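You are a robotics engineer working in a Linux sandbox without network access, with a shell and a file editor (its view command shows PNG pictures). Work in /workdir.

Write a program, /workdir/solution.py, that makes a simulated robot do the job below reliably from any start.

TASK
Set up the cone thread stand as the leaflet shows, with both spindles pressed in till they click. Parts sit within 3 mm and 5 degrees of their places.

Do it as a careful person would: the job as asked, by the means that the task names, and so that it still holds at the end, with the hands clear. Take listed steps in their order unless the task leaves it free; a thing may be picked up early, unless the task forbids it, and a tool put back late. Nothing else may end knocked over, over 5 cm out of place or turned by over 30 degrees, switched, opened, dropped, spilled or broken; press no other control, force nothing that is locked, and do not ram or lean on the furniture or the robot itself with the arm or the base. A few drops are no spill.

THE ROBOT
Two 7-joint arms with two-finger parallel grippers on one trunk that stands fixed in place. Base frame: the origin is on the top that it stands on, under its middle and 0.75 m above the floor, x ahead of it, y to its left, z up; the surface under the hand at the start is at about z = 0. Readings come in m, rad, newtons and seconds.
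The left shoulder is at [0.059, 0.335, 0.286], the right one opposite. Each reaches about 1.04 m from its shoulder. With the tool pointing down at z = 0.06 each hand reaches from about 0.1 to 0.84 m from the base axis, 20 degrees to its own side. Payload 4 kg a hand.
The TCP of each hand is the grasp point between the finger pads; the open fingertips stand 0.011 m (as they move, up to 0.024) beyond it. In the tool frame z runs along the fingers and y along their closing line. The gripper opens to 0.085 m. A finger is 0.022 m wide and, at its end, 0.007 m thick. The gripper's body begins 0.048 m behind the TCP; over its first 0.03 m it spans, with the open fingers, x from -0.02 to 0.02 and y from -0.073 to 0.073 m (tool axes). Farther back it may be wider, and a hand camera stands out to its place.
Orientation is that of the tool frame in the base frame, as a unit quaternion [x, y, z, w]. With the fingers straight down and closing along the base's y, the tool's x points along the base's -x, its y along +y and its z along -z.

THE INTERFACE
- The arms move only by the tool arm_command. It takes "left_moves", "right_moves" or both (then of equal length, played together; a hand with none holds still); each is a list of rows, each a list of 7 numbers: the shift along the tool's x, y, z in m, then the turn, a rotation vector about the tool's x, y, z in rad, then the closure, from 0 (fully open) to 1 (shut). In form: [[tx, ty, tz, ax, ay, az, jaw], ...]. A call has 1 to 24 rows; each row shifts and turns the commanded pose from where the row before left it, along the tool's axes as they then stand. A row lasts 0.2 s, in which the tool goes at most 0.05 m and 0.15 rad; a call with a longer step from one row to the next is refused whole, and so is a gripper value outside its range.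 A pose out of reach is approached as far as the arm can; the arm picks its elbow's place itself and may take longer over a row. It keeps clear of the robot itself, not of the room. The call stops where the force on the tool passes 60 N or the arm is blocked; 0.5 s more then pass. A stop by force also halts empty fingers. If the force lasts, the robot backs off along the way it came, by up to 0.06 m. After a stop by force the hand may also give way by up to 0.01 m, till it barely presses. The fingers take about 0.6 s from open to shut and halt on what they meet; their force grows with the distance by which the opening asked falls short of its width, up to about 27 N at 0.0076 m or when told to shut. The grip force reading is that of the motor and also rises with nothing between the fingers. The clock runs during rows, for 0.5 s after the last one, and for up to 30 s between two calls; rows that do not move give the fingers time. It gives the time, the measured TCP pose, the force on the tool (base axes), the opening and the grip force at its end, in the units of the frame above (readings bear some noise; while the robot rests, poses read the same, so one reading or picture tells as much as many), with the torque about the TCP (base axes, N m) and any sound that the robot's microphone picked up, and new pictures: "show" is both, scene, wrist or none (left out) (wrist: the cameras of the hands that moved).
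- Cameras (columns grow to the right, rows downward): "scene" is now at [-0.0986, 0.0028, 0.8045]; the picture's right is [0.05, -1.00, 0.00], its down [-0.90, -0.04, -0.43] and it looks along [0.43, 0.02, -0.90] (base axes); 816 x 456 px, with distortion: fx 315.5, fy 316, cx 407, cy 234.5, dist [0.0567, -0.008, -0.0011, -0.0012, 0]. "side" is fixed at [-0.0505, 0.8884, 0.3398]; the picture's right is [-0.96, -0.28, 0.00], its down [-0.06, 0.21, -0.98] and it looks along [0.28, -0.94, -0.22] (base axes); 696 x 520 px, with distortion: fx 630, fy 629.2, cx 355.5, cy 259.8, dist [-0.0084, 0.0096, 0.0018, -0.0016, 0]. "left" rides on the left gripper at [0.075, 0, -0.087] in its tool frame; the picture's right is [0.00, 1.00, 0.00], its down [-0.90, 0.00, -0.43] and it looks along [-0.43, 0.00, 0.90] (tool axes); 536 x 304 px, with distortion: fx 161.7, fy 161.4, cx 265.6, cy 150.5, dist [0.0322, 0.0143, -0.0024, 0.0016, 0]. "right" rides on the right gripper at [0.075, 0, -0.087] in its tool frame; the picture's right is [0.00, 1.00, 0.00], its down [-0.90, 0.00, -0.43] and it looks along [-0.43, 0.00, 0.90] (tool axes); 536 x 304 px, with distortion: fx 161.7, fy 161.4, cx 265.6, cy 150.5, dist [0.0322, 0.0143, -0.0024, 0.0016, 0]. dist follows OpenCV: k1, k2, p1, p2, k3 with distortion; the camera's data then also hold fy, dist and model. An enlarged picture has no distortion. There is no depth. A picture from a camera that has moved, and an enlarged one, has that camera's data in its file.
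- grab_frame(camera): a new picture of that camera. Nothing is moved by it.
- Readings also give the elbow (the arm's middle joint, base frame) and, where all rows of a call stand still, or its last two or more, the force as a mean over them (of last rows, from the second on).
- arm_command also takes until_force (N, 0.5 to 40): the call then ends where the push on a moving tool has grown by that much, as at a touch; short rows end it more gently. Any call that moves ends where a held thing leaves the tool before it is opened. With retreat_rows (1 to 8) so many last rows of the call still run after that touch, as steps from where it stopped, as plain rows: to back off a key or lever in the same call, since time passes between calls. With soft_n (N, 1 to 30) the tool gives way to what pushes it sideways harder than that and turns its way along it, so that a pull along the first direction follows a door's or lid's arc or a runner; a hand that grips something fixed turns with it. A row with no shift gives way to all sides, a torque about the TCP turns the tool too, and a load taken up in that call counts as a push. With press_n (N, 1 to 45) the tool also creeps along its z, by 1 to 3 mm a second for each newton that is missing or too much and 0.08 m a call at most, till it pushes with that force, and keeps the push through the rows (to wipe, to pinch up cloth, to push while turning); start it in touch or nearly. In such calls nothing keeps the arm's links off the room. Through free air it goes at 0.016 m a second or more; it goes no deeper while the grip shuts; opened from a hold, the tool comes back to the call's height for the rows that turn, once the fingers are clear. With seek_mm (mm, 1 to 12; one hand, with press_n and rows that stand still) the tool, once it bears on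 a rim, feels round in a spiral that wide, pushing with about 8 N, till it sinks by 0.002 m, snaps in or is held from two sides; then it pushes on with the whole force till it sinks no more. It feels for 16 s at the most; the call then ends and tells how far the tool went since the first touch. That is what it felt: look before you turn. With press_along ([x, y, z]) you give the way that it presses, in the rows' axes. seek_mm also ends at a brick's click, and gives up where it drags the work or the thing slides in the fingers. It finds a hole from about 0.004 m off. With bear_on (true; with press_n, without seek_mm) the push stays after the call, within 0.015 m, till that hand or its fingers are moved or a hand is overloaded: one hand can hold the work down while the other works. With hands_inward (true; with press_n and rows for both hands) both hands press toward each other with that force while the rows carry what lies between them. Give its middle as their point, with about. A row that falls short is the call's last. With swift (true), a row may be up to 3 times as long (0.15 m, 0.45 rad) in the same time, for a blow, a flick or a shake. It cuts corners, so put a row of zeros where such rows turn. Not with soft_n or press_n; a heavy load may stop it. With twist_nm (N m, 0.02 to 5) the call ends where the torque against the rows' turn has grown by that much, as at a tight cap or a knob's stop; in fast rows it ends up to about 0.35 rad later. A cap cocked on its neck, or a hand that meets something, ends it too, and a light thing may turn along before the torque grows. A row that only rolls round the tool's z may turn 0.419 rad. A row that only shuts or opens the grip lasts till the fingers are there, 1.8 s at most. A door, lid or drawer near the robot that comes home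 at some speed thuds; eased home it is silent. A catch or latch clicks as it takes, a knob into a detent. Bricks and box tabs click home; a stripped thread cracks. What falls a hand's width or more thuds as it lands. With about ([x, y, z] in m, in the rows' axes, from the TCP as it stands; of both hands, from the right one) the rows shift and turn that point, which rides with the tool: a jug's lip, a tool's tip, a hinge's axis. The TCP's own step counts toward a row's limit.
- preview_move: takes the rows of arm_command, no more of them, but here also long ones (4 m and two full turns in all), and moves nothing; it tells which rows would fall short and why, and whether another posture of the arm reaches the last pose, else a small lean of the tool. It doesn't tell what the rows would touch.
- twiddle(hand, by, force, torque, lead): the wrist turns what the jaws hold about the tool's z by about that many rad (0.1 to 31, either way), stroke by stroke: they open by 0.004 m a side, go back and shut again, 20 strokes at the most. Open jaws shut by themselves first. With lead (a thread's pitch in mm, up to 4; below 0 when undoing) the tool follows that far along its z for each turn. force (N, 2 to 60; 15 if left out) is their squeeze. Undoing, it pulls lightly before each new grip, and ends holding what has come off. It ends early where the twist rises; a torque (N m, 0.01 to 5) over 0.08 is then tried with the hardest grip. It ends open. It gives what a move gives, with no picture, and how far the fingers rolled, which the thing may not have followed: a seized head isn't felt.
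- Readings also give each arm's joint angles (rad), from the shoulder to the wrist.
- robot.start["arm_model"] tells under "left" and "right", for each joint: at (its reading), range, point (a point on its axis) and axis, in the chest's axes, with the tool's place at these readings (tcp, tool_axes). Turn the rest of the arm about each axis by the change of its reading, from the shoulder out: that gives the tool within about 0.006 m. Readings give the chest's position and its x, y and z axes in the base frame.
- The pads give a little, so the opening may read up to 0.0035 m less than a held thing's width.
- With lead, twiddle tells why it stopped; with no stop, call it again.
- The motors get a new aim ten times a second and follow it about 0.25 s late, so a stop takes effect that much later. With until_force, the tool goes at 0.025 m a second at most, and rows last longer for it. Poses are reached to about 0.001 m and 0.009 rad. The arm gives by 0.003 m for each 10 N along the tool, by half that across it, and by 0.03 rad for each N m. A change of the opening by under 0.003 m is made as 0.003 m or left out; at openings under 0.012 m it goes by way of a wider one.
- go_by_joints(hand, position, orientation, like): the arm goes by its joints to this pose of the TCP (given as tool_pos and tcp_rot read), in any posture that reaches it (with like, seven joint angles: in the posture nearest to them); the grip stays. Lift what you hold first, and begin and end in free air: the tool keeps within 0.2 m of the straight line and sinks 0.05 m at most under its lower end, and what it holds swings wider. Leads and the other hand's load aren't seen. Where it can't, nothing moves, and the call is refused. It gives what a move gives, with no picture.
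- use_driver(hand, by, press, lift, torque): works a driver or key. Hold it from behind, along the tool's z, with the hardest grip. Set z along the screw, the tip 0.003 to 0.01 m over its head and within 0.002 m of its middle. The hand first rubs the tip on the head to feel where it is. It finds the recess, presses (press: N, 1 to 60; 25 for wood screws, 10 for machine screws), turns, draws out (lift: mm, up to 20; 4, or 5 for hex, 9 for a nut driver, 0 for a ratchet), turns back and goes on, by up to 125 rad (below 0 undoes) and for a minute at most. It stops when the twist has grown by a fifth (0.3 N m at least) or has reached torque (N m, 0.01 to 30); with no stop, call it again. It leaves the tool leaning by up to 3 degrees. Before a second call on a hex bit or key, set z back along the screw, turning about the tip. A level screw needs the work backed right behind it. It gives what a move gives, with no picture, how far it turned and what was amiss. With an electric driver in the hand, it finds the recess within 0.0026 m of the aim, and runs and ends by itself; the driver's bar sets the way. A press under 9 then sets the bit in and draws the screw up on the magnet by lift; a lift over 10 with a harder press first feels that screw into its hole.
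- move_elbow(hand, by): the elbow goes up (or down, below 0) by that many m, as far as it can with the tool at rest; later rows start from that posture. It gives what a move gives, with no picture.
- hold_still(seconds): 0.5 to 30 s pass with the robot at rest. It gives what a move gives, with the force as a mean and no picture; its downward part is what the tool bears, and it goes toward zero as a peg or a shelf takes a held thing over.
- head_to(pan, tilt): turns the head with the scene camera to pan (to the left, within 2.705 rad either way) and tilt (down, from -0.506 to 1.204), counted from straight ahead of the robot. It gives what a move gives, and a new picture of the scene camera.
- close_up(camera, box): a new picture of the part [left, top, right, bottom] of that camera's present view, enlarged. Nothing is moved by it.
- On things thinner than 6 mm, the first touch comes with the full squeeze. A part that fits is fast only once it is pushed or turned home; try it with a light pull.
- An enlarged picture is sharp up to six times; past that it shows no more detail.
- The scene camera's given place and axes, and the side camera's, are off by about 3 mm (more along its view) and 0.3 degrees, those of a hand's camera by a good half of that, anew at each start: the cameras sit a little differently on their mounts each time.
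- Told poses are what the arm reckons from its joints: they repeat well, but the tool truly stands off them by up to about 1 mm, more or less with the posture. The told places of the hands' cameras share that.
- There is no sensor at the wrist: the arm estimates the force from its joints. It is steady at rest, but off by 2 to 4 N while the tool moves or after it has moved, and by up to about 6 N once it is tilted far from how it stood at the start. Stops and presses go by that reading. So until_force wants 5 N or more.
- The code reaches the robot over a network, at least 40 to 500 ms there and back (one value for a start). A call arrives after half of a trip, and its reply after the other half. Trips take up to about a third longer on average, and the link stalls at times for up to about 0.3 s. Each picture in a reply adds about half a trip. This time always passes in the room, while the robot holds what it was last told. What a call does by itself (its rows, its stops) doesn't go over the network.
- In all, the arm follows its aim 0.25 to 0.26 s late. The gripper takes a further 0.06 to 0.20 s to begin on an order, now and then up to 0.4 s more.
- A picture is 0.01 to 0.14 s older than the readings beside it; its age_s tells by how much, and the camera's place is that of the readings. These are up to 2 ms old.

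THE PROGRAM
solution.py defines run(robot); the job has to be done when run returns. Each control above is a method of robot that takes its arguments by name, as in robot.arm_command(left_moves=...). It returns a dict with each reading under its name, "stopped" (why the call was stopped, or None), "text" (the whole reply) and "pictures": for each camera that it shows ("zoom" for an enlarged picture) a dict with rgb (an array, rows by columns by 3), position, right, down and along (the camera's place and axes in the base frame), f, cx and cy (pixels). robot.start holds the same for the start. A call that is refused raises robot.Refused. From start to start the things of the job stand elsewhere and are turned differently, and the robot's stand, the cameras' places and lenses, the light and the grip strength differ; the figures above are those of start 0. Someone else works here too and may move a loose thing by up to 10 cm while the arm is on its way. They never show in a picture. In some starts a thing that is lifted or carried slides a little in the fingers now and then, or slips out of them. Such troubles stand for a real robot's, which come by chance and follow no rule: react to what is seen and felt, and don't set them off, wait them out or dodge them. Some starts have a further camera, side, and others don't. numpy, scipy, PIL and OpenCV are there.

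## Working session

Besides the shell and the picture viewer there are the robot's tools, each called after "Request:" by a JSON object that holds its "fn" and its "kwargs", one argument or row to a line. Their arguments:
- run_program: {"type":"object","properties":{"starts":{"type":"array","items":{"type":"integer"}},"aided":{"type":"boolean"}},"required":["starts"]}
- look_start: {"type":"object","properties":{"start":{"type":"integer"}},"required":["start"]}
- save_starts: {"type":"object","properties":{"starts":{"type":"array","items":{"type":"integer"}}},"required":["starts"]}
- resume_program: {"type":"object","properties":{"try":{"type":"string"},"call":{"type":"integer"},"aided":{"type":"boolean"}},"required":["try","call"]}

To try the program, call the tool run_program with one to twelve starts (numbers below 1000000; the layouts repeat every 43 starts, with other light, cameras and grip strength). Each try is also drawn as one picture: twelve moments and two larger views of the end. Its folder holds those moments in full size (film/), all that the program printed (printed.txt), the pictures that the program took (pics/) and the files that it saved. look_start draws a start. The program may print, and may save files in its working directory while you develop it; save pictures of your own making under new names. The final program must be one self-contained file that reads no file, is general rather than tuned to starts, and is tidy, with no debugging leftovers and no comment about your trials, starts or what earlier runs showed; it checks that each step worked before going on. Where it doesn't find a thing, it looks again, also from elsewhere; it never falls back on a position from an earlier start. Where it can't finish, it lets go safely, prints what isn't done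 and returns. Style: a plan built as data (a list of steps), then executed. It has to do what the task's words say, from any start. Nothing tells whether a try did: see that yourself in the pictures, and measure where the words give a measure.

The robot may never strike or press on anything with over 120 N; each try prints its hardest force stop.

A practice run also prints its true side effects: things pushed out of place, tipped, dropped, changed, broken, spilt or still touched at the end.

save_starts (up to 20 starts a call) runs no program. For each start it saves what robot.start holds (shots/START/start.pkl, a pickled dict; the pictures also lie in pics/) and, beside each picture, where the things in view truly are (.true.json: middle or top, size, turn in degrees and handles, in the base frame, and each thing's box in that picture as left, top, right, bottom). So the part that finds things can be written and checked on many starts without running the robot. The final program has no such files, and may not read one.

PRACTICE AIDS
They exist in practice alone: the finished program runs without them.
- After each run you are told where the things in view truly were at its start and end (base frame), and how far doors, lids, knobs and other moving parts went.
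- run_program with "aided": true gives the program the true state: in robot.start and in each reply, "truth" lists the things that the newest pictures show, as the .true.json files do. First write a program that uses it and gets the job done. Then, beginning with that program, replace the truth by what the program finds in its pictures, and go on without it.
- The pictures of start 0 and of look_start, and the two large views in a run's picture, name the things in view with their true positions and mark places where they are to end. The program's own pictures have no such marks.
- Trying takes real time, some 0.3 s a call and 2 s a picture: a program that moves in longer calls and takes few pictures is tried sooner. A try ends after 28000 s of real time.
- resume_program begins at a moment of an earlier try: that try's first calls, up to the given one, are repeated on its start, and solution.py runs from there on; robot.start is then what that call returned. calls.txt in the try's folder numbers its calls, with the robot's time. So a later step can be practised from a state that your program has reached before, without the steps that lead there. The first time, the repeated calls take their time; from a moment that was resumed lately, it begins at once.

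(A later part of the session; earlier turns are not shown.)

View /workdir/runs/012_start1/film.png

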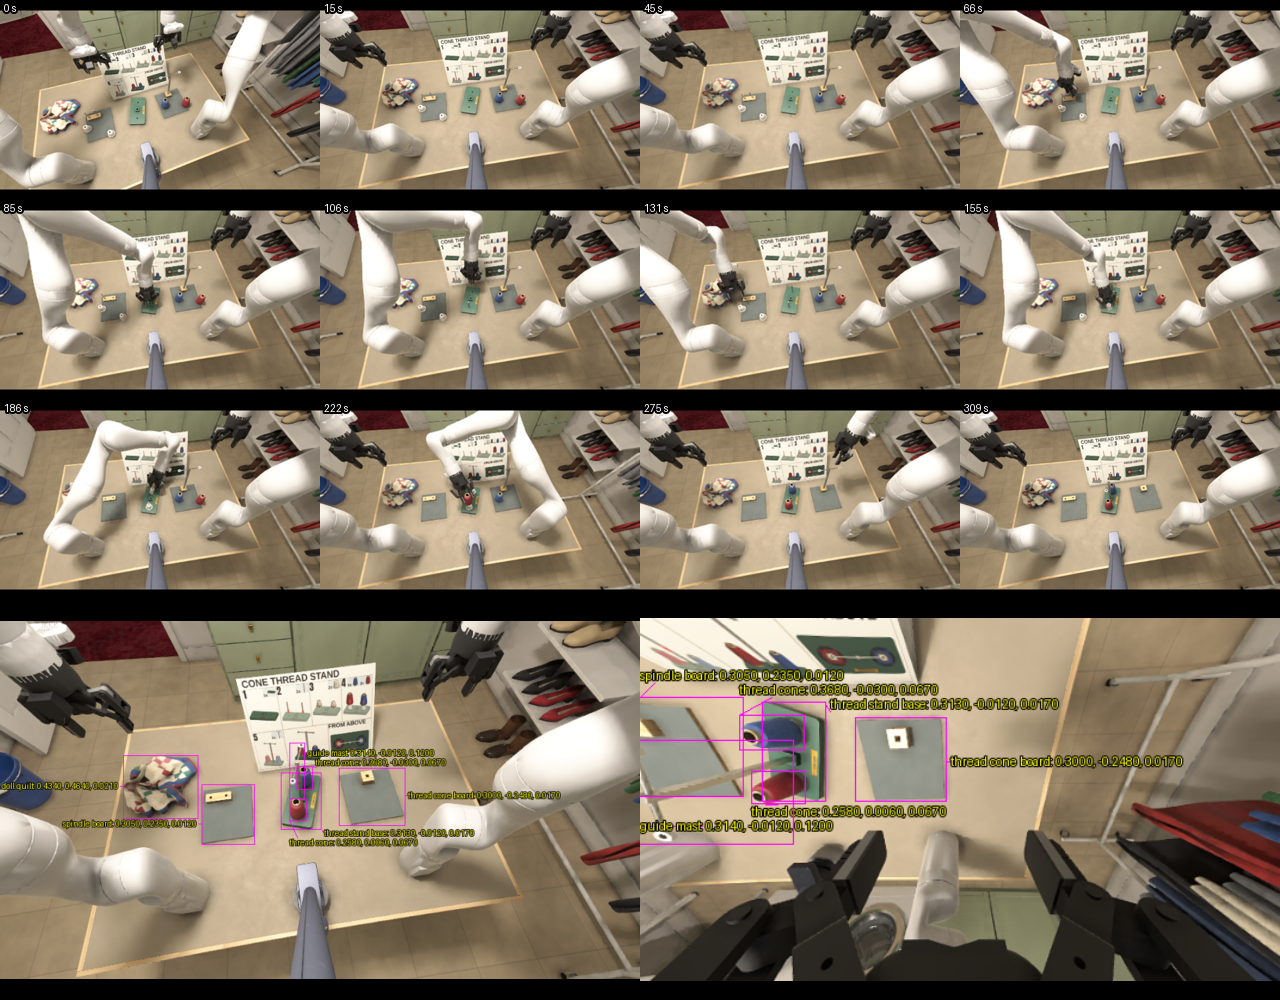

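```bash
cd /workdir && wc -l src/*.py && cat src/a_geometry.py src/b_shapes.py src/c_vision.py
```

```text
   85 src/a_geometry.py
  104 src/b_shapes.py
  255 src/c_vision.py
   82 src/d_chain.py
  154 src/e_kit.py
  158 src/f_rig.py
  187 src/g_bench.py
  192 src/h_planner.py
  239 src/i_job.py
 1456 total
import functools
import itertools
import re
from dataclasses import dataclass, field

import cv2
import numpy as np
from scipy.ndimage import gaussian_filter1d, maximum_filter1d
from scipy.spatial.transform import Rotation

HANDS = ("left", "right")
UP = np.array([0.0, 0.0, 1.0])
MM = 0.001
DEG = np.pi / 180
WIDE_OPEN = 85


# ---------------------------------------------------------------- geometry

def unit(v):
    v = np.asarray(v, float)
    return v / np.maximum(np.linalg.norm(v, axis=-1, keepdims=True), 1e-12)


def frame(position=(0, 0, 0), turn=(0, 0, 0)):
    """A pose (4 x 4) from a position and a rotation vector."""
    pose = np.eye(4)
    pose[:3, :3] = Rotation.from_rotvec(turn).as_matrix()
    pose[:3, 3] = position
    return pose


def spun(yaw):
    return frame(turn=yaw * UP)


def inverse(pose):
    back = np.eye(4)
    back[:3, :3] = pose[:3, :3].T
    back[:3, 3] = -pose[:3, 3] @ pose[:3, :3]
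    return back


def carry(pose, points):
    """Points given in a pose's own axes, in the axes that the pose is given in."""
    return np.asarray(points) @ pose[:3, :3].T + pose[:3, 3]


def shifted(pose, by):
    return frame(by) @ pose


def turn_between(a, b):
    """The rotation vector, in a's axes, that turns pose a into pose b."""
    return Rotation.from_matrix(a[:3, :3].T @ b[:3, :3]).as_rotvec()


def apart(a, b):
    """Distance and angle between two poses."""
    return np.linalg.norm(a[:3, 3] - b[:3, 3]), np.linalg.norm(turn_between(a, b))


def blend(a, b, share):
    pose = a @ frame(turn=share * turn_between(a, b))
    pose[:3, 3] += share * (b[:3, 3] - a[:3, 3])
    return pose


def lean_of(pose):
    return float(np.arccos(np.clip(pose[2, 2], -1, 1)))


def yaw_of(pose):
    return float(np.arctan2(pose[1, 0], pose[0, 0]))


def circle(count):
    return np.arange(count) * 2 * np.pi / count


def line(start, end, stride):
    """Poses after start up to end, at most a stride (m) and four times that (rad) apart."""
    distance, angle = apart(start, end)
    count = max(1, int(np.ceil(max(distance / stride, angle / min(4 * stride, 0.14)))))
    return [blend(start, end, (index + 1) / count) for index in range(count)]


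# ---------------------------------------------------------------- shapes of the things

class Shape:
    """A rigid thing: solids for distances and lines of sight, edge samples for its outline."""

    SPACING = 3 * MM

    def __init__(self, tone=None):
        self.tone = None if tone is None else np.array(tone, np.float32)
        self.solids = []
        self.hulls = []
        self.edges = np.zeros((0, 4, 3))
        self.sharp = np.zeros(0, bool)
        self.length = np.zeros(0)
        self.toned = np.zeros(0, bool)
        self.balls = np.zeros((0, 4))

    def body(self, profile, half=(0, 0), at=(0, 0, 0), turn=(0, 0, 0), sharp=(0, -1), toned=True):
        """Add a rectangle of these half sides, widened at each height by the profile's (radius, z); in mm."""
        profile, half, place = MM * np.array(profile, float), MM * np.array(half), frame(MM * np.array(at), turn)
        rings = np.array([self.ring(half, radius, z, profile[:, 0].max() > 0) for radius, z in profile])
        around = np.roll(rings, -1, 1) - rings
        rise = np.diff(rings, axis=0)
        faces = unit(np.cross(around[1:] + around[:-1], rise))
        cap = np.broadcast_to(UP, faces[:1].shape)
        normals = np.concatenate([-cap, faces, cap])
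        creases = {index % len(rings) for index in sharp}
        for k, ring in enumerate(rings):
            self.lines(place, ring, around[k], normals[k], normals[k + 1], k in creases, toned)
        for k, face in enumerate(faces):
            self.lines(place, rings[k], rise[k], face, np.roll(face, 1, 0), len(face) == 4, toned)
        for k, ((r0, z0), (r1, z1)) in enumerate(zip(profile, profile[1:])):
            if z1 > z0:
                self.solids.append((inverse(place), half, r0, r1, z0, z1))
                self.hulls.append(carry(place, rings[k:k + 2].reshape(-1, 3)))
                self.fill(place, half, r0, r1, z0, z1)
        return self

    def block(self, x, y, z, **more):
        """Add a box from its ranges along x, y and z in mm."""
        return self.body([(0, z[0]), (0, z[1])], half=(np.ptp(x) / 2, np.ptp(y) / 2),
                         at=(np.mean(x), np.mean(y), 0), **more)

    def mark(self, at, radius=0, half=(0, 0), facing=1):
        """Add the outline of a hole or label on a level face; in mm."""
        ring = self.ring(MM * np.array(half), MM * radius, 0, radius > 0)
        normal = np.broadcast_to(facing * UP, ring.shape)
        self.lines(frame(MM * np.array(at)), ring, np.roll(ring, -1, 0) - ring, normal, normal, True, False)
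        return self

    @staticmethod
    def ring(half, radius, z, rounded):
        angles = circle(48 if rounded else 4) + (np.pi / 48 if rounded else np.pi / 4)
        outward = np.stack([np.cos(angles), np.sin(angles)], 1)
        return np.column_stack([np.sign(outward) * half + radius * outward, np.full(len(angles), z)])

    def lines(self, place, starts, spans, faces_a, faces_b, sharp, toned):
        lengths = np.linalg.norm(spans, axis=1)
        counts = np.ceil(lengths / self.SPACING).astype(int)
        line = np.repeat(np.arange(len(counts)), counts)
        share = np.concatenate([(np.arange(count) + 0.5) / count for count in counts])
        samples = np.stack([starts[line] + share[:, None] * spans[line], unit(spans[line]),
                            faces_a[line], faces_b[line]], 1) @ place[:3, :3].T
        samples[:, 0] += place[:3, 3]
        self.edges = np.concatenate([self.edges, samples])
        self.sharp = np.append(self.sharp, np.full(len(line), sharp))
        self.toned = np.append(self.toned, np.full(len(line), toned))
        self.length = np.append(self.length, lengths[line] / counts[line])

    def fill(self, place, half, r0, r1, z0, z1):
        """Add balls (x, y, z, radius) that stand in for a solid when it moves among others."""
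        sides = np.array([*(half + min(r0, r1)), (z1 - z0) / 2])
        radius = max(sides.min(), 2 * MM)
        grids = [np.linspace(radius - side, side - radius, int(np.ceil(2 * (side - radius) / max(radius, 6 * MM))) + 1)
                 if side > radius else [0.0] for side in sides]
        centres = np.array(list(itertools.product(*grids))) + (z0 + z1) / 2 * UP
        slack = np.linalg.norm(np.maximum(np.abs(centres[:, :2]) - half, 0), axis=1) - max(r0, r1)
        centres = centres[slack <= 0]
        self.balls = np.concatenate([self.balls, np.column_stack([carry(place, centres), [radius] * len(centres)])])

    def distance(self, points):
        """Signed distance of points, given in the shape's own axes."""
        nearest = np.inf
        for back, half, r0, r1, z0, z1 in self.solids:
            x, y, z = np.moveaxis(carry(back, points), -1, 0)
            dx, dy = np.abs(x) - half[0], np.abs(y) - half[1]
            side = np.hypot(np.maximum(dx, 0), np.maximum(dy, 0)) + np.minimum(np.maximum(dx, dy), 0)
            side -= r0 + (r1 - r0) * np.clip((z - z0) / (z1 - z0), 0, 1)
            end = np.maximum(z0 - z, z - z1)
            outside = np.hypot(np.maximum(side, 0), np.maximum(end, 0))
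            nearest = np.minimum(nearest, outside + np.minimum(np.maximum(side, end), 0))
        return nearest


@dataclass(eq=False)
class Thing:
    """A shape at a pose."""
    shape: Shape
    pose: np.ndarray

    def distance(self, points):
        return self.shape.distance(carry(inverse(self.pose), points))


# ---------------------------------------------------------------- pictures

class View:
    """An enlarged picture, the camera's pose, and what stands between the camera and the table."""

    def __init__(self, camera, picture, pose, doubt):
        self.camera = camera
        self.rgb = picture["rgb"].astype(np.float32)
        self.focal = picture["f"]
        self.centre = np.array([picture["cx"], picture["cy"]])
        self.size = np.array(self.rgb.shape[1::-1])
        self.pose = pose
        self.doubt = doubt
        self.screen = np.full(self.rgb.shape[:2], np.inf, np.float32)

    def project(self, points):
        local = (points - self.pose[:3, 3]) @ self.pose[:3, :3]
        depth = np.maximum(local[..., 2], MM)
        return self.focal * local[..., :2] / depth[..., None] + self.centre, depth

    def screened(self, things):
        """The depth, pixel by pixel, behind which the robot or these things hide everything."""
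        screen = self.screen.copy()
        solids = [self.project(carry(thing.pose, hull)) for thing in things for hull in thing.shape.hulls]
        for pixels, depth in sorted(solids, key=lambda solid: -solid[1].min()):
            ahead = depth > 0.01
            if ahead.sum() > 3:
                hull = cv2.convexHull(np.clip(pixels[ahead], -20000, 20000).astype(np.int32))
                cv2.fillConvexPoly(screen, hull, float(depth[ahead].min()))
        return np.minimum(cv2.erode(screen, np.ones((5, 5))), self.screen)

    def shows(self, points, screen):
        """Which of the points are in the picture and not hidden."""
        pixels, depth = self.project(points)
        inside = ((pixels > 3) & (pixels < self.size - 4)).all(-1)
        column, row = np.moveaxis(np.clip(pixels, 0, self.size - 1).astype(int), -1, 0)
        return inside & (depth < screen[row, column])

    def toned(self, tone):
        """How much more of a tone each pixel has than the picture on the whole."""
        picture = np.log(cv2.GaussianBlur(self.rgb, (0, 0), 1) + 25) @ tone
        return picture - np.median(picture[np.isinf(self.screen)][::7])


def sample(image, pixels):
    """An image's values at a grid (rows, columns, 2) of pixel positions."""
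    return cv2.remap(image, pixels.astype(np.float32), None, cv2.INTER_LINEAR, borderMode=cv2.BORDER_REPLICATE)


@dataclass
class Outline:
    """The edges of a shape that a camera would see, as weighted samples, and their share of the whole."""
    points: np.ndarray
    across: np.ndarray
    weight: np.ndarray
    rim: np.ndarray
    shown: float

    @classmethod
    def of(cls, shape, pose, view, screen=None, most=260):
        eye = carry(inverse(pose), view.pose[:3, 3])
        rays = unit(eye - shape.edges[:, 0])
        facing = np.einsum("nfk,nk->nf", shape.edges[:, 2:], rays) > 0
        rim = facing[:, 0] != facing[:, 1]
        pick = np.flatnonzero(rim | (shape.sharp & facing[:, 0]))
        steps = np.geomspace(1.5 * MM, 0.12, 16)[:, None, None]
        pick = pick[shape.distance(shape.edges[pick, 0] + steps * rays[pick]).min(0) > -0.25 * MM]
        points = carry(pose, shape.edges[pick, 0])
        directions = shape.edges[pick, 1:] @ pose[:3, :3].T
        pixels = view.project(points)[0]
        along = view.project(points + MM * directions[:, 0])[0] - pixels
        outward = view.project(points + MM * (directions[:, 1] + directions[:, 2]))[0] - pixels
        across = unit(along)[:, ::-1] * [1, -1]
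        across *= np.where((across * outward).sum(1) < 0, -1, 1)[:, None]
        lengths = np.linalg.norm(along, axis=1) * shape.length[pick] / MM
        run = np.cumsum(lengths if screen is None else lengths * view.shows(points, screen))
        total = run[-1] if len(run) else 0.0
        marks = (np.arange(most if total else 0) + 0.5) * total / most
        kept, repeats = np.unique(np.searchsorted(run, marks), return_counts=True)
        return cls(points[kept], across[kept], repeats * total / most, (rim & shape.toned)[pick[kept]],
                   total / max(lengths.sum(), 1))


def edges_near(view, outline, reach):
    """Offsets (pixels) and strengths (0 to 1) of the clearest edges across each sample of an outline."""
    offsets = np.arange(-reach - 8, reach + 9.0)
    line = view.project(outline.points)[0][:, None] + offsets[:, None] * outline.across[:, None]
    along = (outline.across[:, ::-1] * [1, -1])[:, None]
    strips = np.stack([sample(view.rgb, line + step * along) for step in (-3, -1.5, 0, 1.5, 3)])
    colour = strips.mean(0)
    slope = gaussian_filter1d(colour, 1.0, axis=1, order=1) - gaussian_filter1d(colour, 3.0, axis=1, order=1)
    crossing = gaussian_filter1d(strips[3:].mean(0) - strips[:2].mean(0), 1.0, axis=1) / 4.5
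    level = gaussian_filter1d(colour.mean(2), 2.0, axis=1) + 60
    slope, crossing = (np.linalg.norm(each, axis=2) / level for each in (slope, crossing))
    noise = max(np.percentile(slope, 35), 0.0012)
    before, here, after = slope[:, 7:-9], slope[:, 8:-8], slope[:, 9:-7]
    strength = np.clip(np.log(np.maximum(here, 1e-6) / (2 * noise)) / np.log(10), 0, 1)
    strength *= ((here > before) & (here >= after)) / (1 + (0.7 * crossing[:, 8:-8] / (here + 1e-6)) ** 4)
    strength *= here > 0.4 * maximum_filter1d(slope, 9, axis=1)[:, 8:-8]
    place = offsets[8:-8] + np.clip((after - before) / np.maximum(4 * here - 2 * before - 2 * after, 1e-9), -0.5, 0.5)
    best = np.argsort(-strength, axis=1)[:, :min(6, 2 + reach // 5)]
    return np.take_along_axis(place, best, 1), np.take_along_axis(strength, best, 1)


def stands_out(view, outline, tone, drift):
    """For each sample of an outline, from 0 to 1: does the inner side have more of the tone than the outer?"""
    if tone is None:
        return 1
    sides = view.project(outline.points)[0][:, None] + (drift[:, None] + [-3, 3])[..., None] * outline.across[:, None]
    inner, outer = (np.log(sample(view.rgb, sides) + 25) @ tone).T
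    return np.where(outline.rim, np.clip(0.3 + (inner - outer) / 0.08, 0, 1), 1)


@dataclass
class Play:
    """How far a pose may be off: shifts (mm) and turns (degrees) along and about the axes of a pivot."""
    shift: tuple
    turn: tuple
    pivot: np.ndarray

    @property
    def scale(self):
        return np.concatenate([MM * np.array(self.shift), DEG * np.array(self.turn)])

    def moved(self, pose, amounts):
        return self.pivot @ frame(*(amounts * self.scale).reshape(2, 3)) @ inverse(self.pivot) @ pose


@dataclass
class Match:
    """A fitted pose and its spread. For each view: the share of the outline that it shows, how much of that lies
    on edges, and how much on edges with the thing's own tone inside."""
    pose: np.ndarray
    spread: np.ndarray
    shown: np.ndarray
    agreed: np.ndarray
    toned: np.ndarray

    @property
    def quality(self):
        return float(self.agreed @ self.shown / max(self.shown.sum(), 0.15))

    @property
    def likeness(self):
        return float(self.toned @ self.shown / max(self.shown.sum(), 0.4))


def climb(slopes, places, strengths, starts, widths):
    """From each start, the nearest amounts at which the outline lies on edges; the best of them and its spread."""
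    amounts, count = starts, starts.shape[1]
    products = (slopes[:, :, None] * slopes[:, None]).reshape(len(slopes), -1)
    for width in widths:
        pull = strengths * np.exp(-0.5 * (((amounts @ slopes.T)[..., None] - places) / width) ** 2)
        nearest = pull.argmax(2)
        pull = np.take_along_axis(pull, nearest[..., None], 2)[..., 0]
        score = pull.sum(1) - 0.25 * (amounts ** 2).sum(1)
        normal = (pull @ products).reshape(-1, count, count) / width + np.eye(count)
        aim = (pull * places[np.arange(len(places)), nearest]) @ slopes / width
        amounts = np.linalg.solve(normal, aim[..., None])[..., 0]
    return amounts[score.argmax()], np.linalg.inv(normal[score.argmax()])


def fit(shape, pose, views, play, others=()):
    """Move a shape, within its play, till its outline lies on the edges in the views."""
    screens = [view.screened(others) for view in views]
    amounts, spread = np.zeros(6 + 2 * len(views)), np.eye(6)
    shown, agreed, toned = np.zeros((3, len(views)))
    for stage in range(4):
        now = play.moved(pose, amounts[:6])
        nudged = [play.moved(pose, amounts[:6] + 0.01 * step) @ inverse(now) for step in np.eye(6)]
        rows, widest = [], 1
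        for index, (view, screen) in enumerate(zip(views, screens)):
            outline = Outline.of(shape, now, view, screen)
            shown[index], agreed[index], toned[index] = outline.shown, 0, 0
            if len(outline.points) < 8:
                continue
            pixels, depth = view.project(outline.points)
            slopes = np.zeros((len(pixels), len(amounts)))
            for k, nudge in enumerate(nudged):
                slopes[:, k] = ((view.project(carry(nudge, outline.points))[0] - pixels) * outline.across).sum(1) / 0.01
            slopes[:, 6 + 2 * index:8 + 2 * index] = outline.across * view.doubt * view.focal / depth[:, None]
            drift = slopes[:, 6:] @ amounts[6:]
            reach = np.clip(2.5 * np.linalg.norm(slopes, axis=1).max(), 5, 70) if stage == 0 else 7 - stage
            widest = max(widest, reach)
            places, strengths = edges_near(view, outline, int(reach + np.abs(drift).max()))
            hits = (np.minimum(2 * strengths, 1) * np.exp(-0.5 * ((places - drift[:, None]) / 1.2) ** 2)).max(1)
            agreed[index] = np.average(hits, weights=outline.weight)
            toned[index] = np.average(hits * stands_out(view, outline, shape.tone, drift), weights=outline.weight)
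            strengths *= outline.weight[:, None] * min(1 / 8, 90 / outline.weight.sum())
            padding = ((0, 0), (0, 6 - places.shape[1]))
            rows.append((slopes, np.pad(places + (slopes[:, :6] @ amounts[:6])[:, None], padding),
                         np.pad(strengths, padding)))
        if not rows or stage == 3:
            break
        starts, widths = amounts[None], [2, 1.5, 1.2, 1, 1]
        if stage == 0:
            starts = np.random.default_rng(0).normal(size=(120, len(amounts))) * np.linspace(0, 1.4, 120)[:, None]
            widths = np.geomspace(max(widest / 8, 2), 1.5, 9)
        amounts, spread = climb(*(np.concatenate(column) for column in zip(*rows)), starts, widths)
    return Match(play.moved(pose, amounts[:6]), np.sqrt(np.diag(spread)[:6]) * play.scale, shown, agreed, toned)


def edge_maps(view, tone, reach):
    """For 16 directions, where an edge lies within reach: any edge, then edges at which the tone falls off."""
    picture = np.log(cv2.GaussianBlur(view.rgb, (0, 0), 1) + 25)
    slopes = np.stack([cv2.Sobel(picture, -1, dx, 1 - dx) / 8 for dx in (1, 0)])
    strongest = np.abs(slopes).sum(0).argmax(2)[None, ..., None]
    plain = np.take_along_axis(slopes, strongest, 3)[..., 0]
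    disc = cv2.getStructuringElement(cv2.MORPH_ELLIPSE, (2 * reach + 1,) * 2)
    maps = []
    for slope, signed in [(plain, False), (plain, False) if tone is None else (-slopes @ tone, True)]:
        size = np.hypot(*slope) + 1e-6
        strength = np.clip(np.log(size / 0.005) / np.log(8), 0, 1) * (size > 0.7 * cv2.dilate(size, np.ones((5, 5))))
        for angle in circle(16):
            along = (slope[0] * np.float32(np.cos(angle)) + slope[1] * np.float32(np.sin(angle))) / size
            near = cv2.dilate(strength * np.clip(6 * (along if signed else np.abs(along)) - 4.8, 0, 1), disc)
            maps.append(near - cv2.blur(near, (12 * reach + 9,) * 2))
    return np.array(maps, np.float32)


def search(kind, view, region, others, most=4):
    """The likeliest resting poses of a kind of thing within a region (least and greatest x, y) of the table."""
    step, screen, tone = MM * kind.step, view.screened(others), kind.shape.tone
    spots = np.mgrid[region[0][0]:region[1][0]:step, region[0][1]:region[1][1]:step, 0:1].reshape(3, -1).T
    middles = spots + carry(kind.rests[0], MM * kind.centre * UP)
    pixels, depth = view.project(middles)
    keep = ((pixels >= 0) & (pixels < view.size - 1)).all(1)
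    if not keep.any():
        return []
    scale = view.focal / np.median(depth[keep])
    column, row = pixels[keep].astype(int).T
    likely = np.isinf(screen) if tone is None else np.isinf(screen) & (view.toned(tone) > 0.08)
    likely = cv2.morphologyEx(likely.astype(np.uint8), cv2.MORPH_OPEN, np.ones((5, 5)))
    spots = spots[keep][cv2.dilate(likely, np.ones((2 * int(0.012 * scale) + 1,) * 2))[row, column] > 0]
    maps = edge_maps(view, tone, max(1, round(0.6 * step * scale))) * np.isinf(screen)
    cells = np.unique(np.floor(spots / 0.2), axis=0, return_inverse=True)[1]
    scores, poses = [], []
    for cell in (spots[cells == index] for index in np.unique(cells)):
        for rest in kind.rests:
            outline = Outline.of(kind.shape, shifted(rest, cell.mean(0)), view, most=70)
            layer = np.round(np.arctan2(*outline.across.T[::-1]) * 8 / np.pi).astype(int) % 16 + 16 * outline.rim
            pixels = view.project(outline.points + (cell - cell.mean(0))[:, None])[0]
            column, row = np.moveaxis(np.clip(pixels + 0.5, 0, view.size - 1).astype(int), -1, 0)
            score = maps[layer, row, column] @ outline.weight / outline.weight.sum()
            for index in np.argsort(-score)[:30]:
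                scores.append(score[index])
                poses.append(shifted(rest, cell[index]))
    found, ends = [], np.array([0 * UP, 2 * MM * kind.centre * UP, MM * kind.centre * UP + [0.05, 0, 0]])
    for index in np.argsort(scores)[::-1][:600]:
        marks = carry(poses[index], ends[:2] if kind.round else ends)
        if len(found) < most and all(np.abs(marks - other).max() > 0.02 for _, other, _ in found):
            found.append((poses[index], marks, scores[index]))
    return [(pose, score) for pose, _, score in found]
```

```bash
cd /workdir && cat src/d_chain.py src/e_kit.py src/f_rig.py
```

```text
# ---------------------------------------------------------------- arm kinematics

class Chain:
    """Forward and inverse kinematics of one arm, for many postures at once."""

    def __init__(self, model, chest):
        self.at = np.array(model["at"])
        self.low, self.high = np.array(model["range"]).T
        self.points = carry(chest, model["point"])
        self.axes = unit(np.array(model["axis"]) @ chest[:3, :3].T)
        tool = frame(model["tcp"], Rotation.from_matrix(np.array(model["tool_axes"]).T).as_rotvec())
        self.tool = chest @ tool
        self.shoulder = self.points[1]

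    def forward(self, joints):
        """Each joint's point and axis, and the tool's pose, for rows of joint angles."""
        angles = np.atleast_2d(joints) - self.at
        turn = np.tile(np.eye(3), (len(angles), 1, 1))
        shift = np.zeros((len(angles), 3))
        points, axes = [], []
        for angle, point, axis in zip(angles.T, self.points, self.axes):
            points.append(turn @ point + shift)
            axes.append(turn @ axis)
            cross = np.cross(np.eye(3), axis)
            angle = angle[:, None, None]
            turn = turn @ (np.eye(3) + np.sin(angle) * cross + (1 - np.cos(angle)) * (cross @ cross))
            shift = points[-1] - turn @ point
        tools = np.tile(np.eye(4), (len(angles), 1, 1))
        tools[:, :3, :3] = turn @ self.tool[:3, :3]
        tools[:, :3, 3] = turn @ self.tool[:3, 3] + shift
        return np.stack(points, 1), np.stack(axes, 1), tools

    def solve(self, tools, seeds, rounds=14):
        """Joint angles near the seeds that reach the tool poses, and which of them do."""
        joints = np.array(seeds, float)
        for _ in range(rounds):
            points, axes, now = self.forward(joints)
            turn = Rotation.from_matrix(tools[:, :3, :3] @ now[:, :3, :3].transpose(0, 2, 1)).as_rotvec()
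            error = np.concatenate([tools[:, :3, 3] - now[:, :3, 3], 0.3 * turn], 1)
            if np.abs(error).max() < 1e-4:
                break
            slope = np.concatenate([np.cross(axes, now[:, None, :3, 3] - points), 0.3 * axes], 2)
            normal = slope.transpose(0, 2, 1) @ slope + 1e-4 * np.eye(6)
            step = (slope @ np.linalg.solve(normal, error[..., None]))[..., 0]
            joints += step / np.maximum(1, np.abs(step).max(1, keepdims=True) / 0.6)
        return joints, np.abs(error).max(1) < MM

    def margin(self, joints):
        """How far the joint that is nearest to its end is from it."""
        return np.minimum(joints - self.low, self.high - joints).min(-1)

    def postures(self, tools, swivel, flip):
        """First guesses for the joints: the elbow up and swung by swivel, the wrist flipped or not."""
        points, axes, rest = (each[0] for each in self.forward(np.zeros(7)))
        upper, fore, hand = np.diff([*points[1::2, 2], rest[2, 3]])
        line = tools[:, :3, 3] - hand * tools[:, :3, 2] - self.shoulder
        reach = np.clip(np.linalg.norm(line, axis=1, keepdims=True), upper - fore + 0.01, upper + fore - 0.001)
        line = unit(line)
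        side = unit(np.cross(UP, line))
        bulge = np.cos(swivel)[:, None] * np.cross(line, side) + np.sin(swivel)[:, None] * side
        along = (upper ** 2 - fore ** 2 + reach ** 2) / (2 * reach)
        first = (along * line + np.sqrt(upper ** 2 - along ** 2) * bulge) / upper
        second = (reach * line - upper * first) / fore
        hinge = unit(np.cross(first, second))
        arm = np.stack([np.cross(hinge, first), hinge, first], 2)
        forearm = np.stack([np.cross(hinge, second), hinge, second], 2)
        wrist = forearm.transpose(0, 2, 1) @ tools[:, :3, :3] @ rest[:3, :3].T
        elbow = np.arccos(np.clip((first * second).sum(1, keepdims=True), -1, 1))
        behind = (first[:, :2] * line[:, :2]).sum(1) < 0
        joints = np.hstack([self.ball_joint(arm, behind), elbow, self.ball_joint(wrist, flip)])
        joints[:, ::2] *= np.sign(axes[::2, 2])
        return joints

    @staticmethod
    def ball_joint(turns, flip):
        """The roll, bend and roll that make up each turn."""
        sign = np.where(flip, -1.0, 1.0)
        return np.stack([np.arctan2(sign * turns[:, 1, 2], sign * turns[:, 0, 2]),
                         sign * np.arccos(np.clip(turns[:, 2, 2], -1, 1)),
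                         np.arctan2(sign * turns[:, 2, 1], -sign * turns[:, 2, 0])], 1)


# ---------------------------------------------------------------- the kit and the robot's own body

HOLE = 58.2
ACROSS = (0, np.pi / 2, 0)


def resting(lean, height, headings, centre):
    """Poses in which a thing's axis leans by so many degrees, with its point `centre` mm up the axis at this height."""
    rest = frame(MM * height * UP, (0, lean * DEG, 0)) @ frame(-MM * centre * UP)
    return [spun(heading) @ rest for heading in headings]


@dataclass(eq=False)
class Kind:
    """A sort of thing: how it looks, how it may rest, how it is taken and how it goes onto the stand."""
    shape: Shape
    rests: list
    centre: float = 0       # mm up its axis to its middle
    step: float = 4         # mm between the spots at which it is searched for
    spins: tuple = (0,)     # the turns about its axis that leave it the same
    grips: tuple = ()
    mouth: float = 0        # mm over the table at which its foot meets what guides it to its seat
    clicks: bool = False

    @property
    def round(self):
        return len(self.spins) > 2


@dataclass(frozen=True)
class Grip:
    """A way to hold a thing; lengths in mm, angles in degrees."""
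    height: float           # up the thing's axis to the point between the pads
    bite: float             # from that point to the fingertips
    width: float
    tilts: tuple            # of the tool from the axis, about the closing line; over 0 toward the camera
    spin: float = 0
    cost: float = 0

    def pose(self, tilt):
        """The tool's pose in the thing's axes."""
        return (frame(MM * self.height * UP, self.spin * DEG * UP) @ frame(turn=(np.pi, 0, 0))
                @ frame(turn=(0, -tilt * DEG, 0)) @ frame(MM * (self.bite - fingertip(self.width)) * UP))


def fingertip(opening):
    """How far the fingertips stand beyond the TCP at this opening; in mm."""
    return np.sqrt(57.2 ** 2 - (opening / 2 - 4.9) ** 2) - 33


def both(*tilts):
    return tuple(sign * tilt for tilt in tilts for sign in (1, -1))


def base_kind():
    shape = Shape(tone=(-1, 1, 0)).body([(8.4, 0.6), (8.4, 20)], half=(89.6, 41.6))
    shape.block((-13, 13), (-13, 13), (20, 34), toned=False).mark((0, 0, 34), half=(5.4, 5.4))
    shape.mark((HOLE, 0, 20), 4.2).mark((-HOLE, 0, 20), 4.2).mark((0, -40, 20.5), half=(30, 6.2))
    return Kind(shape, resting(0, 0, circle(60), 0), step=6)


def board_kind(half_width, *rack):
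    shape = Shape(tone=(-0.6, 0, 0.2)).block((-half_width, half_width), (-95, 95), (0, 8)).block(*rack, toned=False)
    return Kind(shape, resting(0, 0, circle(60), 0), step=7)


def leaflet_kind():
    shape = Shape(tone=(0.1, 0.2, 0.3)).body([(0, -4), (0, 0)], half=(210, 151), at=(0, -19, 133), turn=(1.04, 0, 0))
    return Kind(shape, resting(0, 0, np.arange(-130, -49, 2.5) * DEG, 0), centre=133, step=10)


def spindle_kind():
    shape = Shape().body([(3, 0), (4, 1), (4, 84), (3, 85)], sharp=())
    grips = (Grip(76, 12, 8, (0, *both(15, 30))), Grip(70, 6.5, 8, both(45, 60), cost=2),
             Grip(70, 2.6, 8, both(75, 90), cost=2))
    return Kind(shape, resting(90, 6, circle(48)[:24], 42.5), 42.5, 3, circle(24), grips, mouth=20, clicks=True)


def holder_kind():
    shape = Shape(tone=(0.1, 0.2, 0.3))
    shape.body([(22, 0), (22, 3.2), (17.5, 3.2), (14.6, 33.8), (12, 37)], sharp=(0, 2))
    shape.mark((0, 0, 37), 4.4).mark((0, 0, 0), 4.4, facing=-1)
    rests = (resting(0, 22, [0], 18) + resting(17, 23, circle(8), 18) + resting(103, 20, circle(16), 18)
             + resting(180, 22, [0], 18))
    grips = (Grip(22, 13, 33, (0, *both(15, 30))), Grip(22, 8, 33, both(45, 60, 75, 90, 120, 135), cost=1))
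    return Kind(shape, rests, 18, 3, circle(24), grips, mouth=92)


def cone_kind(tone):
    shape = Shape(tone).body([(22.2, 0), (21.3, 8)], sharp=(0,), toned=False)
    shape.body([(24, 8), (27, 11.5), (20.5, 71), (17.8, 75)], sharp=(0,))
    shape.body([(12.7, 75), (11.6, 85)], toned=False).mark((0, 0, 85), 9).mark((0, 0, 0), 20, facing=-1)
    rests = resting(0, 46, [0], 42) + resting(96, 25, circle(24), 42) + resting(70, 36, circle(24), 42)
    grips = (Grip(58, 16, 46, (0, *both(15, 30))), Grip(48, 12, 47, both(35, 45, 55, 65, 80, 95), cost=0.3))
    return Kind(shape, rests, 42, 4, circle(24), grips, mouth=92)


def mast_kind():
    shape = Shape().block((-5, 5), (-5, 5), (0, 225)).body([(1.9, -52), (1.9, 52)], at=(0, 0, 219), turn=ACROSS, sharp=())
    for x in (-59, 59):
        shape.body([(7.2, 216.6), (7.2, 221.6)], at=(x, 0, 0), sharp=()).mark((x, 0, 221.6), 3.2)
    rests = [rest @ spun(np.pi / 2) for rest in resting(90, 8, circle(96), 130)]
    grips = (Grip(208, 16, 10, (15, 25)), Grip(208, 16, 10, (0, 35, -20), cost=1),
             Grip(150, 14, 10, both(45, 60, 75), 90, cost=2), Grip(150, 4, 10, both(60, 75, 90), 90, cost=4))
    return Kind(shape, rests, 130, 4, (0, np.pi), grips, mouth=34)


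BASE, LEAFLET = base_kind(), leaflet_kind()
SPINDLE_BOARD = board_kind(80, (-65, 15), (41, 69), (8, 24))
MAST_BOARD = board_kind(90, (-20, 20), (42, 78), (8, 34))
SPINDLE, HOLDER, MAST = spindle_kind(), holder_kind(), mast_kind()
RED_CONE, BLUE_CONE = cone_kind((0.8, -0.8, 0)), cone_kind((0, -0.4, 0.4))


@functools.cache
def fingers(opening):
    """The moving parts of a gripper at this opening (mm), in the tool's axes."""
    shape, tip, inner = Shape(), fingertip(opening), opening / 2
    for side in (-1, 1):
        shape.block((-11, 11), sorted(side * np.array([inner, inner + 7])), (tip - 37.5, tip))
        shape.block((-11, 11), sorted(side * np.array([inner + 6, inner + 15])), (tip - 46, tip - 13))
        shape.block((-19, 19), sorted(side * np.array([inner + 3, inner + 31])), (tip - 66, tip - 38))
    knuckles = 62 + 0.13 * opening
    return shape.block((-20, 20), (-knuckles, knuckles), (-95, -48))


def pads_shape():
    shape = Shape()
    for y in (-45.9, 45.9):
        shape.body([(4.6, -3.3), (4.6, 3.3)], half=(6.4, 18.4), at=(0, y, -12.5), turn=(np.pi / 2, 0, 0), sharp=())
    return shape


def wrist_shape():
    shape = Shape().body([(42, -310), (42, -85)]).block((40, 106), (-22, 22), (-121, -79))
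    return shape.block((-62, -20), (-22, 22), (-124, -81)).block((30, 85), (-53, 53), (-172, -138))


@functools.cache
def rod_shape(length, radius):
    return Shape().body([(0.6 * radius, -radius), (radius, -0.4 * radius), (radius, length + 0.4 * radius),
                         (0.6 * radius, length + radius)])


def rod(start, end, radius):
    """A round link between two points."""
    turn = Rotation.align_vectors([end - start], [UP])[0].as_rotvec()
    return Thing(rod_shape(round(np.linalg.norm(end - start) / MM, -1), radius), frame(start, turn))


OPEN_PADS, WRIST = pads_shape(), wrist_shape()
HEAD_FOOT = Thing(Shape().body([(52, 0), (52, 45)]).block((-100, 85), (-28, 28), (45, 105)), frame())


# ---------------------------------------------------------------- the robot

class Trouble(Exception):
    """Something went otherwise than planned; the step can be tried anew."""


class Arm:
    """One arm: its newest readings, and the part that it holds (`hold` is that part's pose in the tool's axes)."""

    def __init__(self, name, start):
        chest = frame(start["chest position"], Rotation.from_matrix(np.transpose(start["chest axes"])).as_rotvec())
        self.name = name
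        self.chain = Chain(start["arm_model"][name], chest)
        self.side = np.sign(self.chain.shoulder[1])
        self.column = rod(self.chain.shoulder * [1, 1, 0], self.chain.shoulder, 50)
        self.asked = WIDE_OPEN
        self.part = self.hold = self.gripped = None
        self.read(start)

    def read(self, reply):
        self.pose = frame(reply[f"{self.name}_tool_pos"], Rotation.from_quat(reply[f"{self.name}_tcp_rot"]).as_rotvec())
        self.joints = np.array(reply[f"{self.name}_joint angles"])
        self.opening = reply[f"{self.name}_grip_width"] / MM
        if self.part:
            self.part.pose = self.pose @ self.hold

    def body(self, joints=None):
        """The arm's solids from the table to the fingers; the wrist, which bears the camera, comes last."""
        points, _, tool = (each[0] for each in self.chain.forward(self.joints if joints is None else joints))
        tool = self.pose if joints is None else tool
        return [self.column, rod(points[1], points[3], 56), rod(points[3], points[5], 50),
                Thing(fingers(round(self.opening)), tool), Thing(WRIST, tool)]


class Camera:
    """A camera's lens, where it is said to sit, and by how much that has been found to be off (`mend`)."""

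    def __init__(self, name, picture, arm=None):
        self.name, self.arm = name, arm
        self.lens = np.array([[picture["f"], 0, picture["cx"]], [0, picture.get("fy", picture["f"]), picture["cy"]],
                              [0, 0, 1]], float)
        self.dist = np.array(picture.get("dist", np.zeros(5)), float)
        self.size = np.array(picture["rgb"].shape[1::-1])
        self.mount = (inverse(arm.pose) if arm else frame()) @ self.told(picture)
        self.mend = frame()
        self.doubt = 2 * MM if arm else 6 * MM

    @staticmethod
    def told(picture):
        axes = np.transpose([picture["right"], picture["down"], picture["along"]])
        return frame(picture["position"], Rotation.from_matrix(axes).as_rotvec())

    @property
    def pose(self):
        return (self.arm.pose if self.arm else frame()) @ self.mount @ self.mend

    def box(self, points):
        """The part of the picture to enlarge so as to show these points, or None where they are out of it."""
        local = carry(inverse(self.pose), points)
        local = local[local[:, 2] > 0.02]
        if not len(local):
            return None
        flat = np.clip(local / local[:, 2:], -2, 2)
        pixels = cv2.projectPoints(flat, np.zeros(3), np.zeros(3), self.lens, self.dist)[0][:, 0]
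        low, high = np.clip([pixels.min(0), pixels.max(0)], 0, self.size)
        if (high - low).min() < 4:
            return None
        span = self.size * max(((high - low) / self.size).max(), 1 / 6)
        low = np.clip((low + high - span) / 2, 0, self.size - span)
        return [int(round(edge)) for edge in (*low, *(low + span))]


class Rig:
    """The robot's controls, in terms of poses."""

    def __init__(self, robot):
        self.robot = robot
        self.arms = [Arm(name, robot.start) for name in HANDS]
        pictures = robot.start["pictures"]
        self.scene = Camera("scene", pictures["scene"])
        self.cameras = {arm: Camera(arm.name, pictures[arm.name], arm) for arm in self.arms}
        self.head = [HEAD_FOOT, rod(0.08 * UP, self.scene.pose[:3, 3] * [1, 0, 0.85] - [0.04, 0, 0], 26)]
        self.clicked = False

    def other(self, arm):
        return self.arms[1 - self.arms.index(arm)]

    def call(self, control, **arguments):
        try:
            reply = getattr(self.robot, control)(**arguments)
        except self.robot.Refused as refusal:
            raise Trouble(f"{control} was refused: {refusal}") from refusal
        if "left_tool_pos" in reply:
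            for arm in self.arms:
                arm.read(reply)
        return reply

    def turn_head(self, pan, tilt):
        self.scene.mount = Camera.told(self.call("head_to", pan=pan, tilt=tilt)["pictures"]["scene"])

    def look(self, camera, points, margin=0.0):
        """An enlarged view of some points and a margin round them, or None if the camera doesn't face them."""
        box = camera.box((np.asarray(points)[:, None] + margin * np.vstack([np.eye(3), -np.eye(3)])).reshape(-1, 3))
        if box is None:
            return None
        picture = self.call("close_up", camera=camera.name, box=box)["pictures"]["zoom"]
        view = View(camera, picture, Camera.told(picture) @ camera.mend, camera.doubt)
        view.screen = view.screened([HEAD_FOOT] + [solid for arm in self.arms
                                                   for solid in arm.body()[:-1 if arm is camera.arm else None]])
        return view

    def calibrate(self, arm):
        """Find how a hand's camera sits, from where it sees the open fingers."""
        camera = self.cameras[arm]
        view = self.look(camera, carry(arm.pose, OPEN_PADS.edges[OPEN_PADS.edges[:, 0, 2] > -0.015, 0]), 5 * MM)
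        view.screen[:], view.doubt = np.inf, 0
        match = fit(OPEN_PADS, arm.pose, [view], Play((2, 2, 2), (0.1, 0.1, 0.1), arm.pose))
        if match.quality > 0.45:
            camera.mend = camera.mend @ inverse(view.pose) @ arm.pose @ inverse(match.pose) @ view.pose
            camera.doubt = MM

    @staticmethod
    def rows(arm, poses):
        closure = float(np.clip(1 - arm.asked / WIDE_OPEN, 0, 1))
        return [[*(inverse(a) @ b)[:3, 3].tolist(), *turn_between(a, b).tolist(), closure]
                for a, b in zip([arm.pose, *poses], poses)]

    def reaches(self, arm, poses):
        """Whether the robot expects to get through a path without falling short."""
        picks = np.unique(np.linspace(0, len(poses) - 1, 24).round().astype(int))
        reply = self.call("preview_move", **{f"{arm.name}_moves": self.rows(arm, [poses[index] for index in picks])})
        return "every row is in reach" in reply["text"]

    def play(self, arm, poses, **options):
        """Take the tool through poses, a row each; tells whether a touch ended the move (with until_force)."""
        rows = self.rows(arm, poses)
        for first in range(0, len(rows), 24):
            reply = self.call("arm_command", **{f"{arm.name}_moves": rows[first:first + 24]}, **options)
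            self.clicked |= bool(re.search(r"heard:.*(snap|click)", reply["text"]))
            stopped = reply["stopped"] or ""
            if arm.part and ("left the tool" in stopped or arm.opening < arm.gripped - 5):
                part, arm.part = arm.part, None
                part.known = False
                raise Trouble(f"the {part.name} slipped out of the fingers")
            if stopped and options:
                return True
            if stopped or "out of reach" in reply["text"]:
                raise Trouble(f"the {arm.name} arm fell short: {stopped or 'out of reach'}")
        return False

    def go(self, arm, target, stride=0.03, **options):
        return self.play(arm, line(arm.pose, target, stride), **options)

    def set_fingers(self, arm, opening):
        arm.asked = min(opening, WIDE_OPEN)
        self.play(arm, [arm.pose])
```

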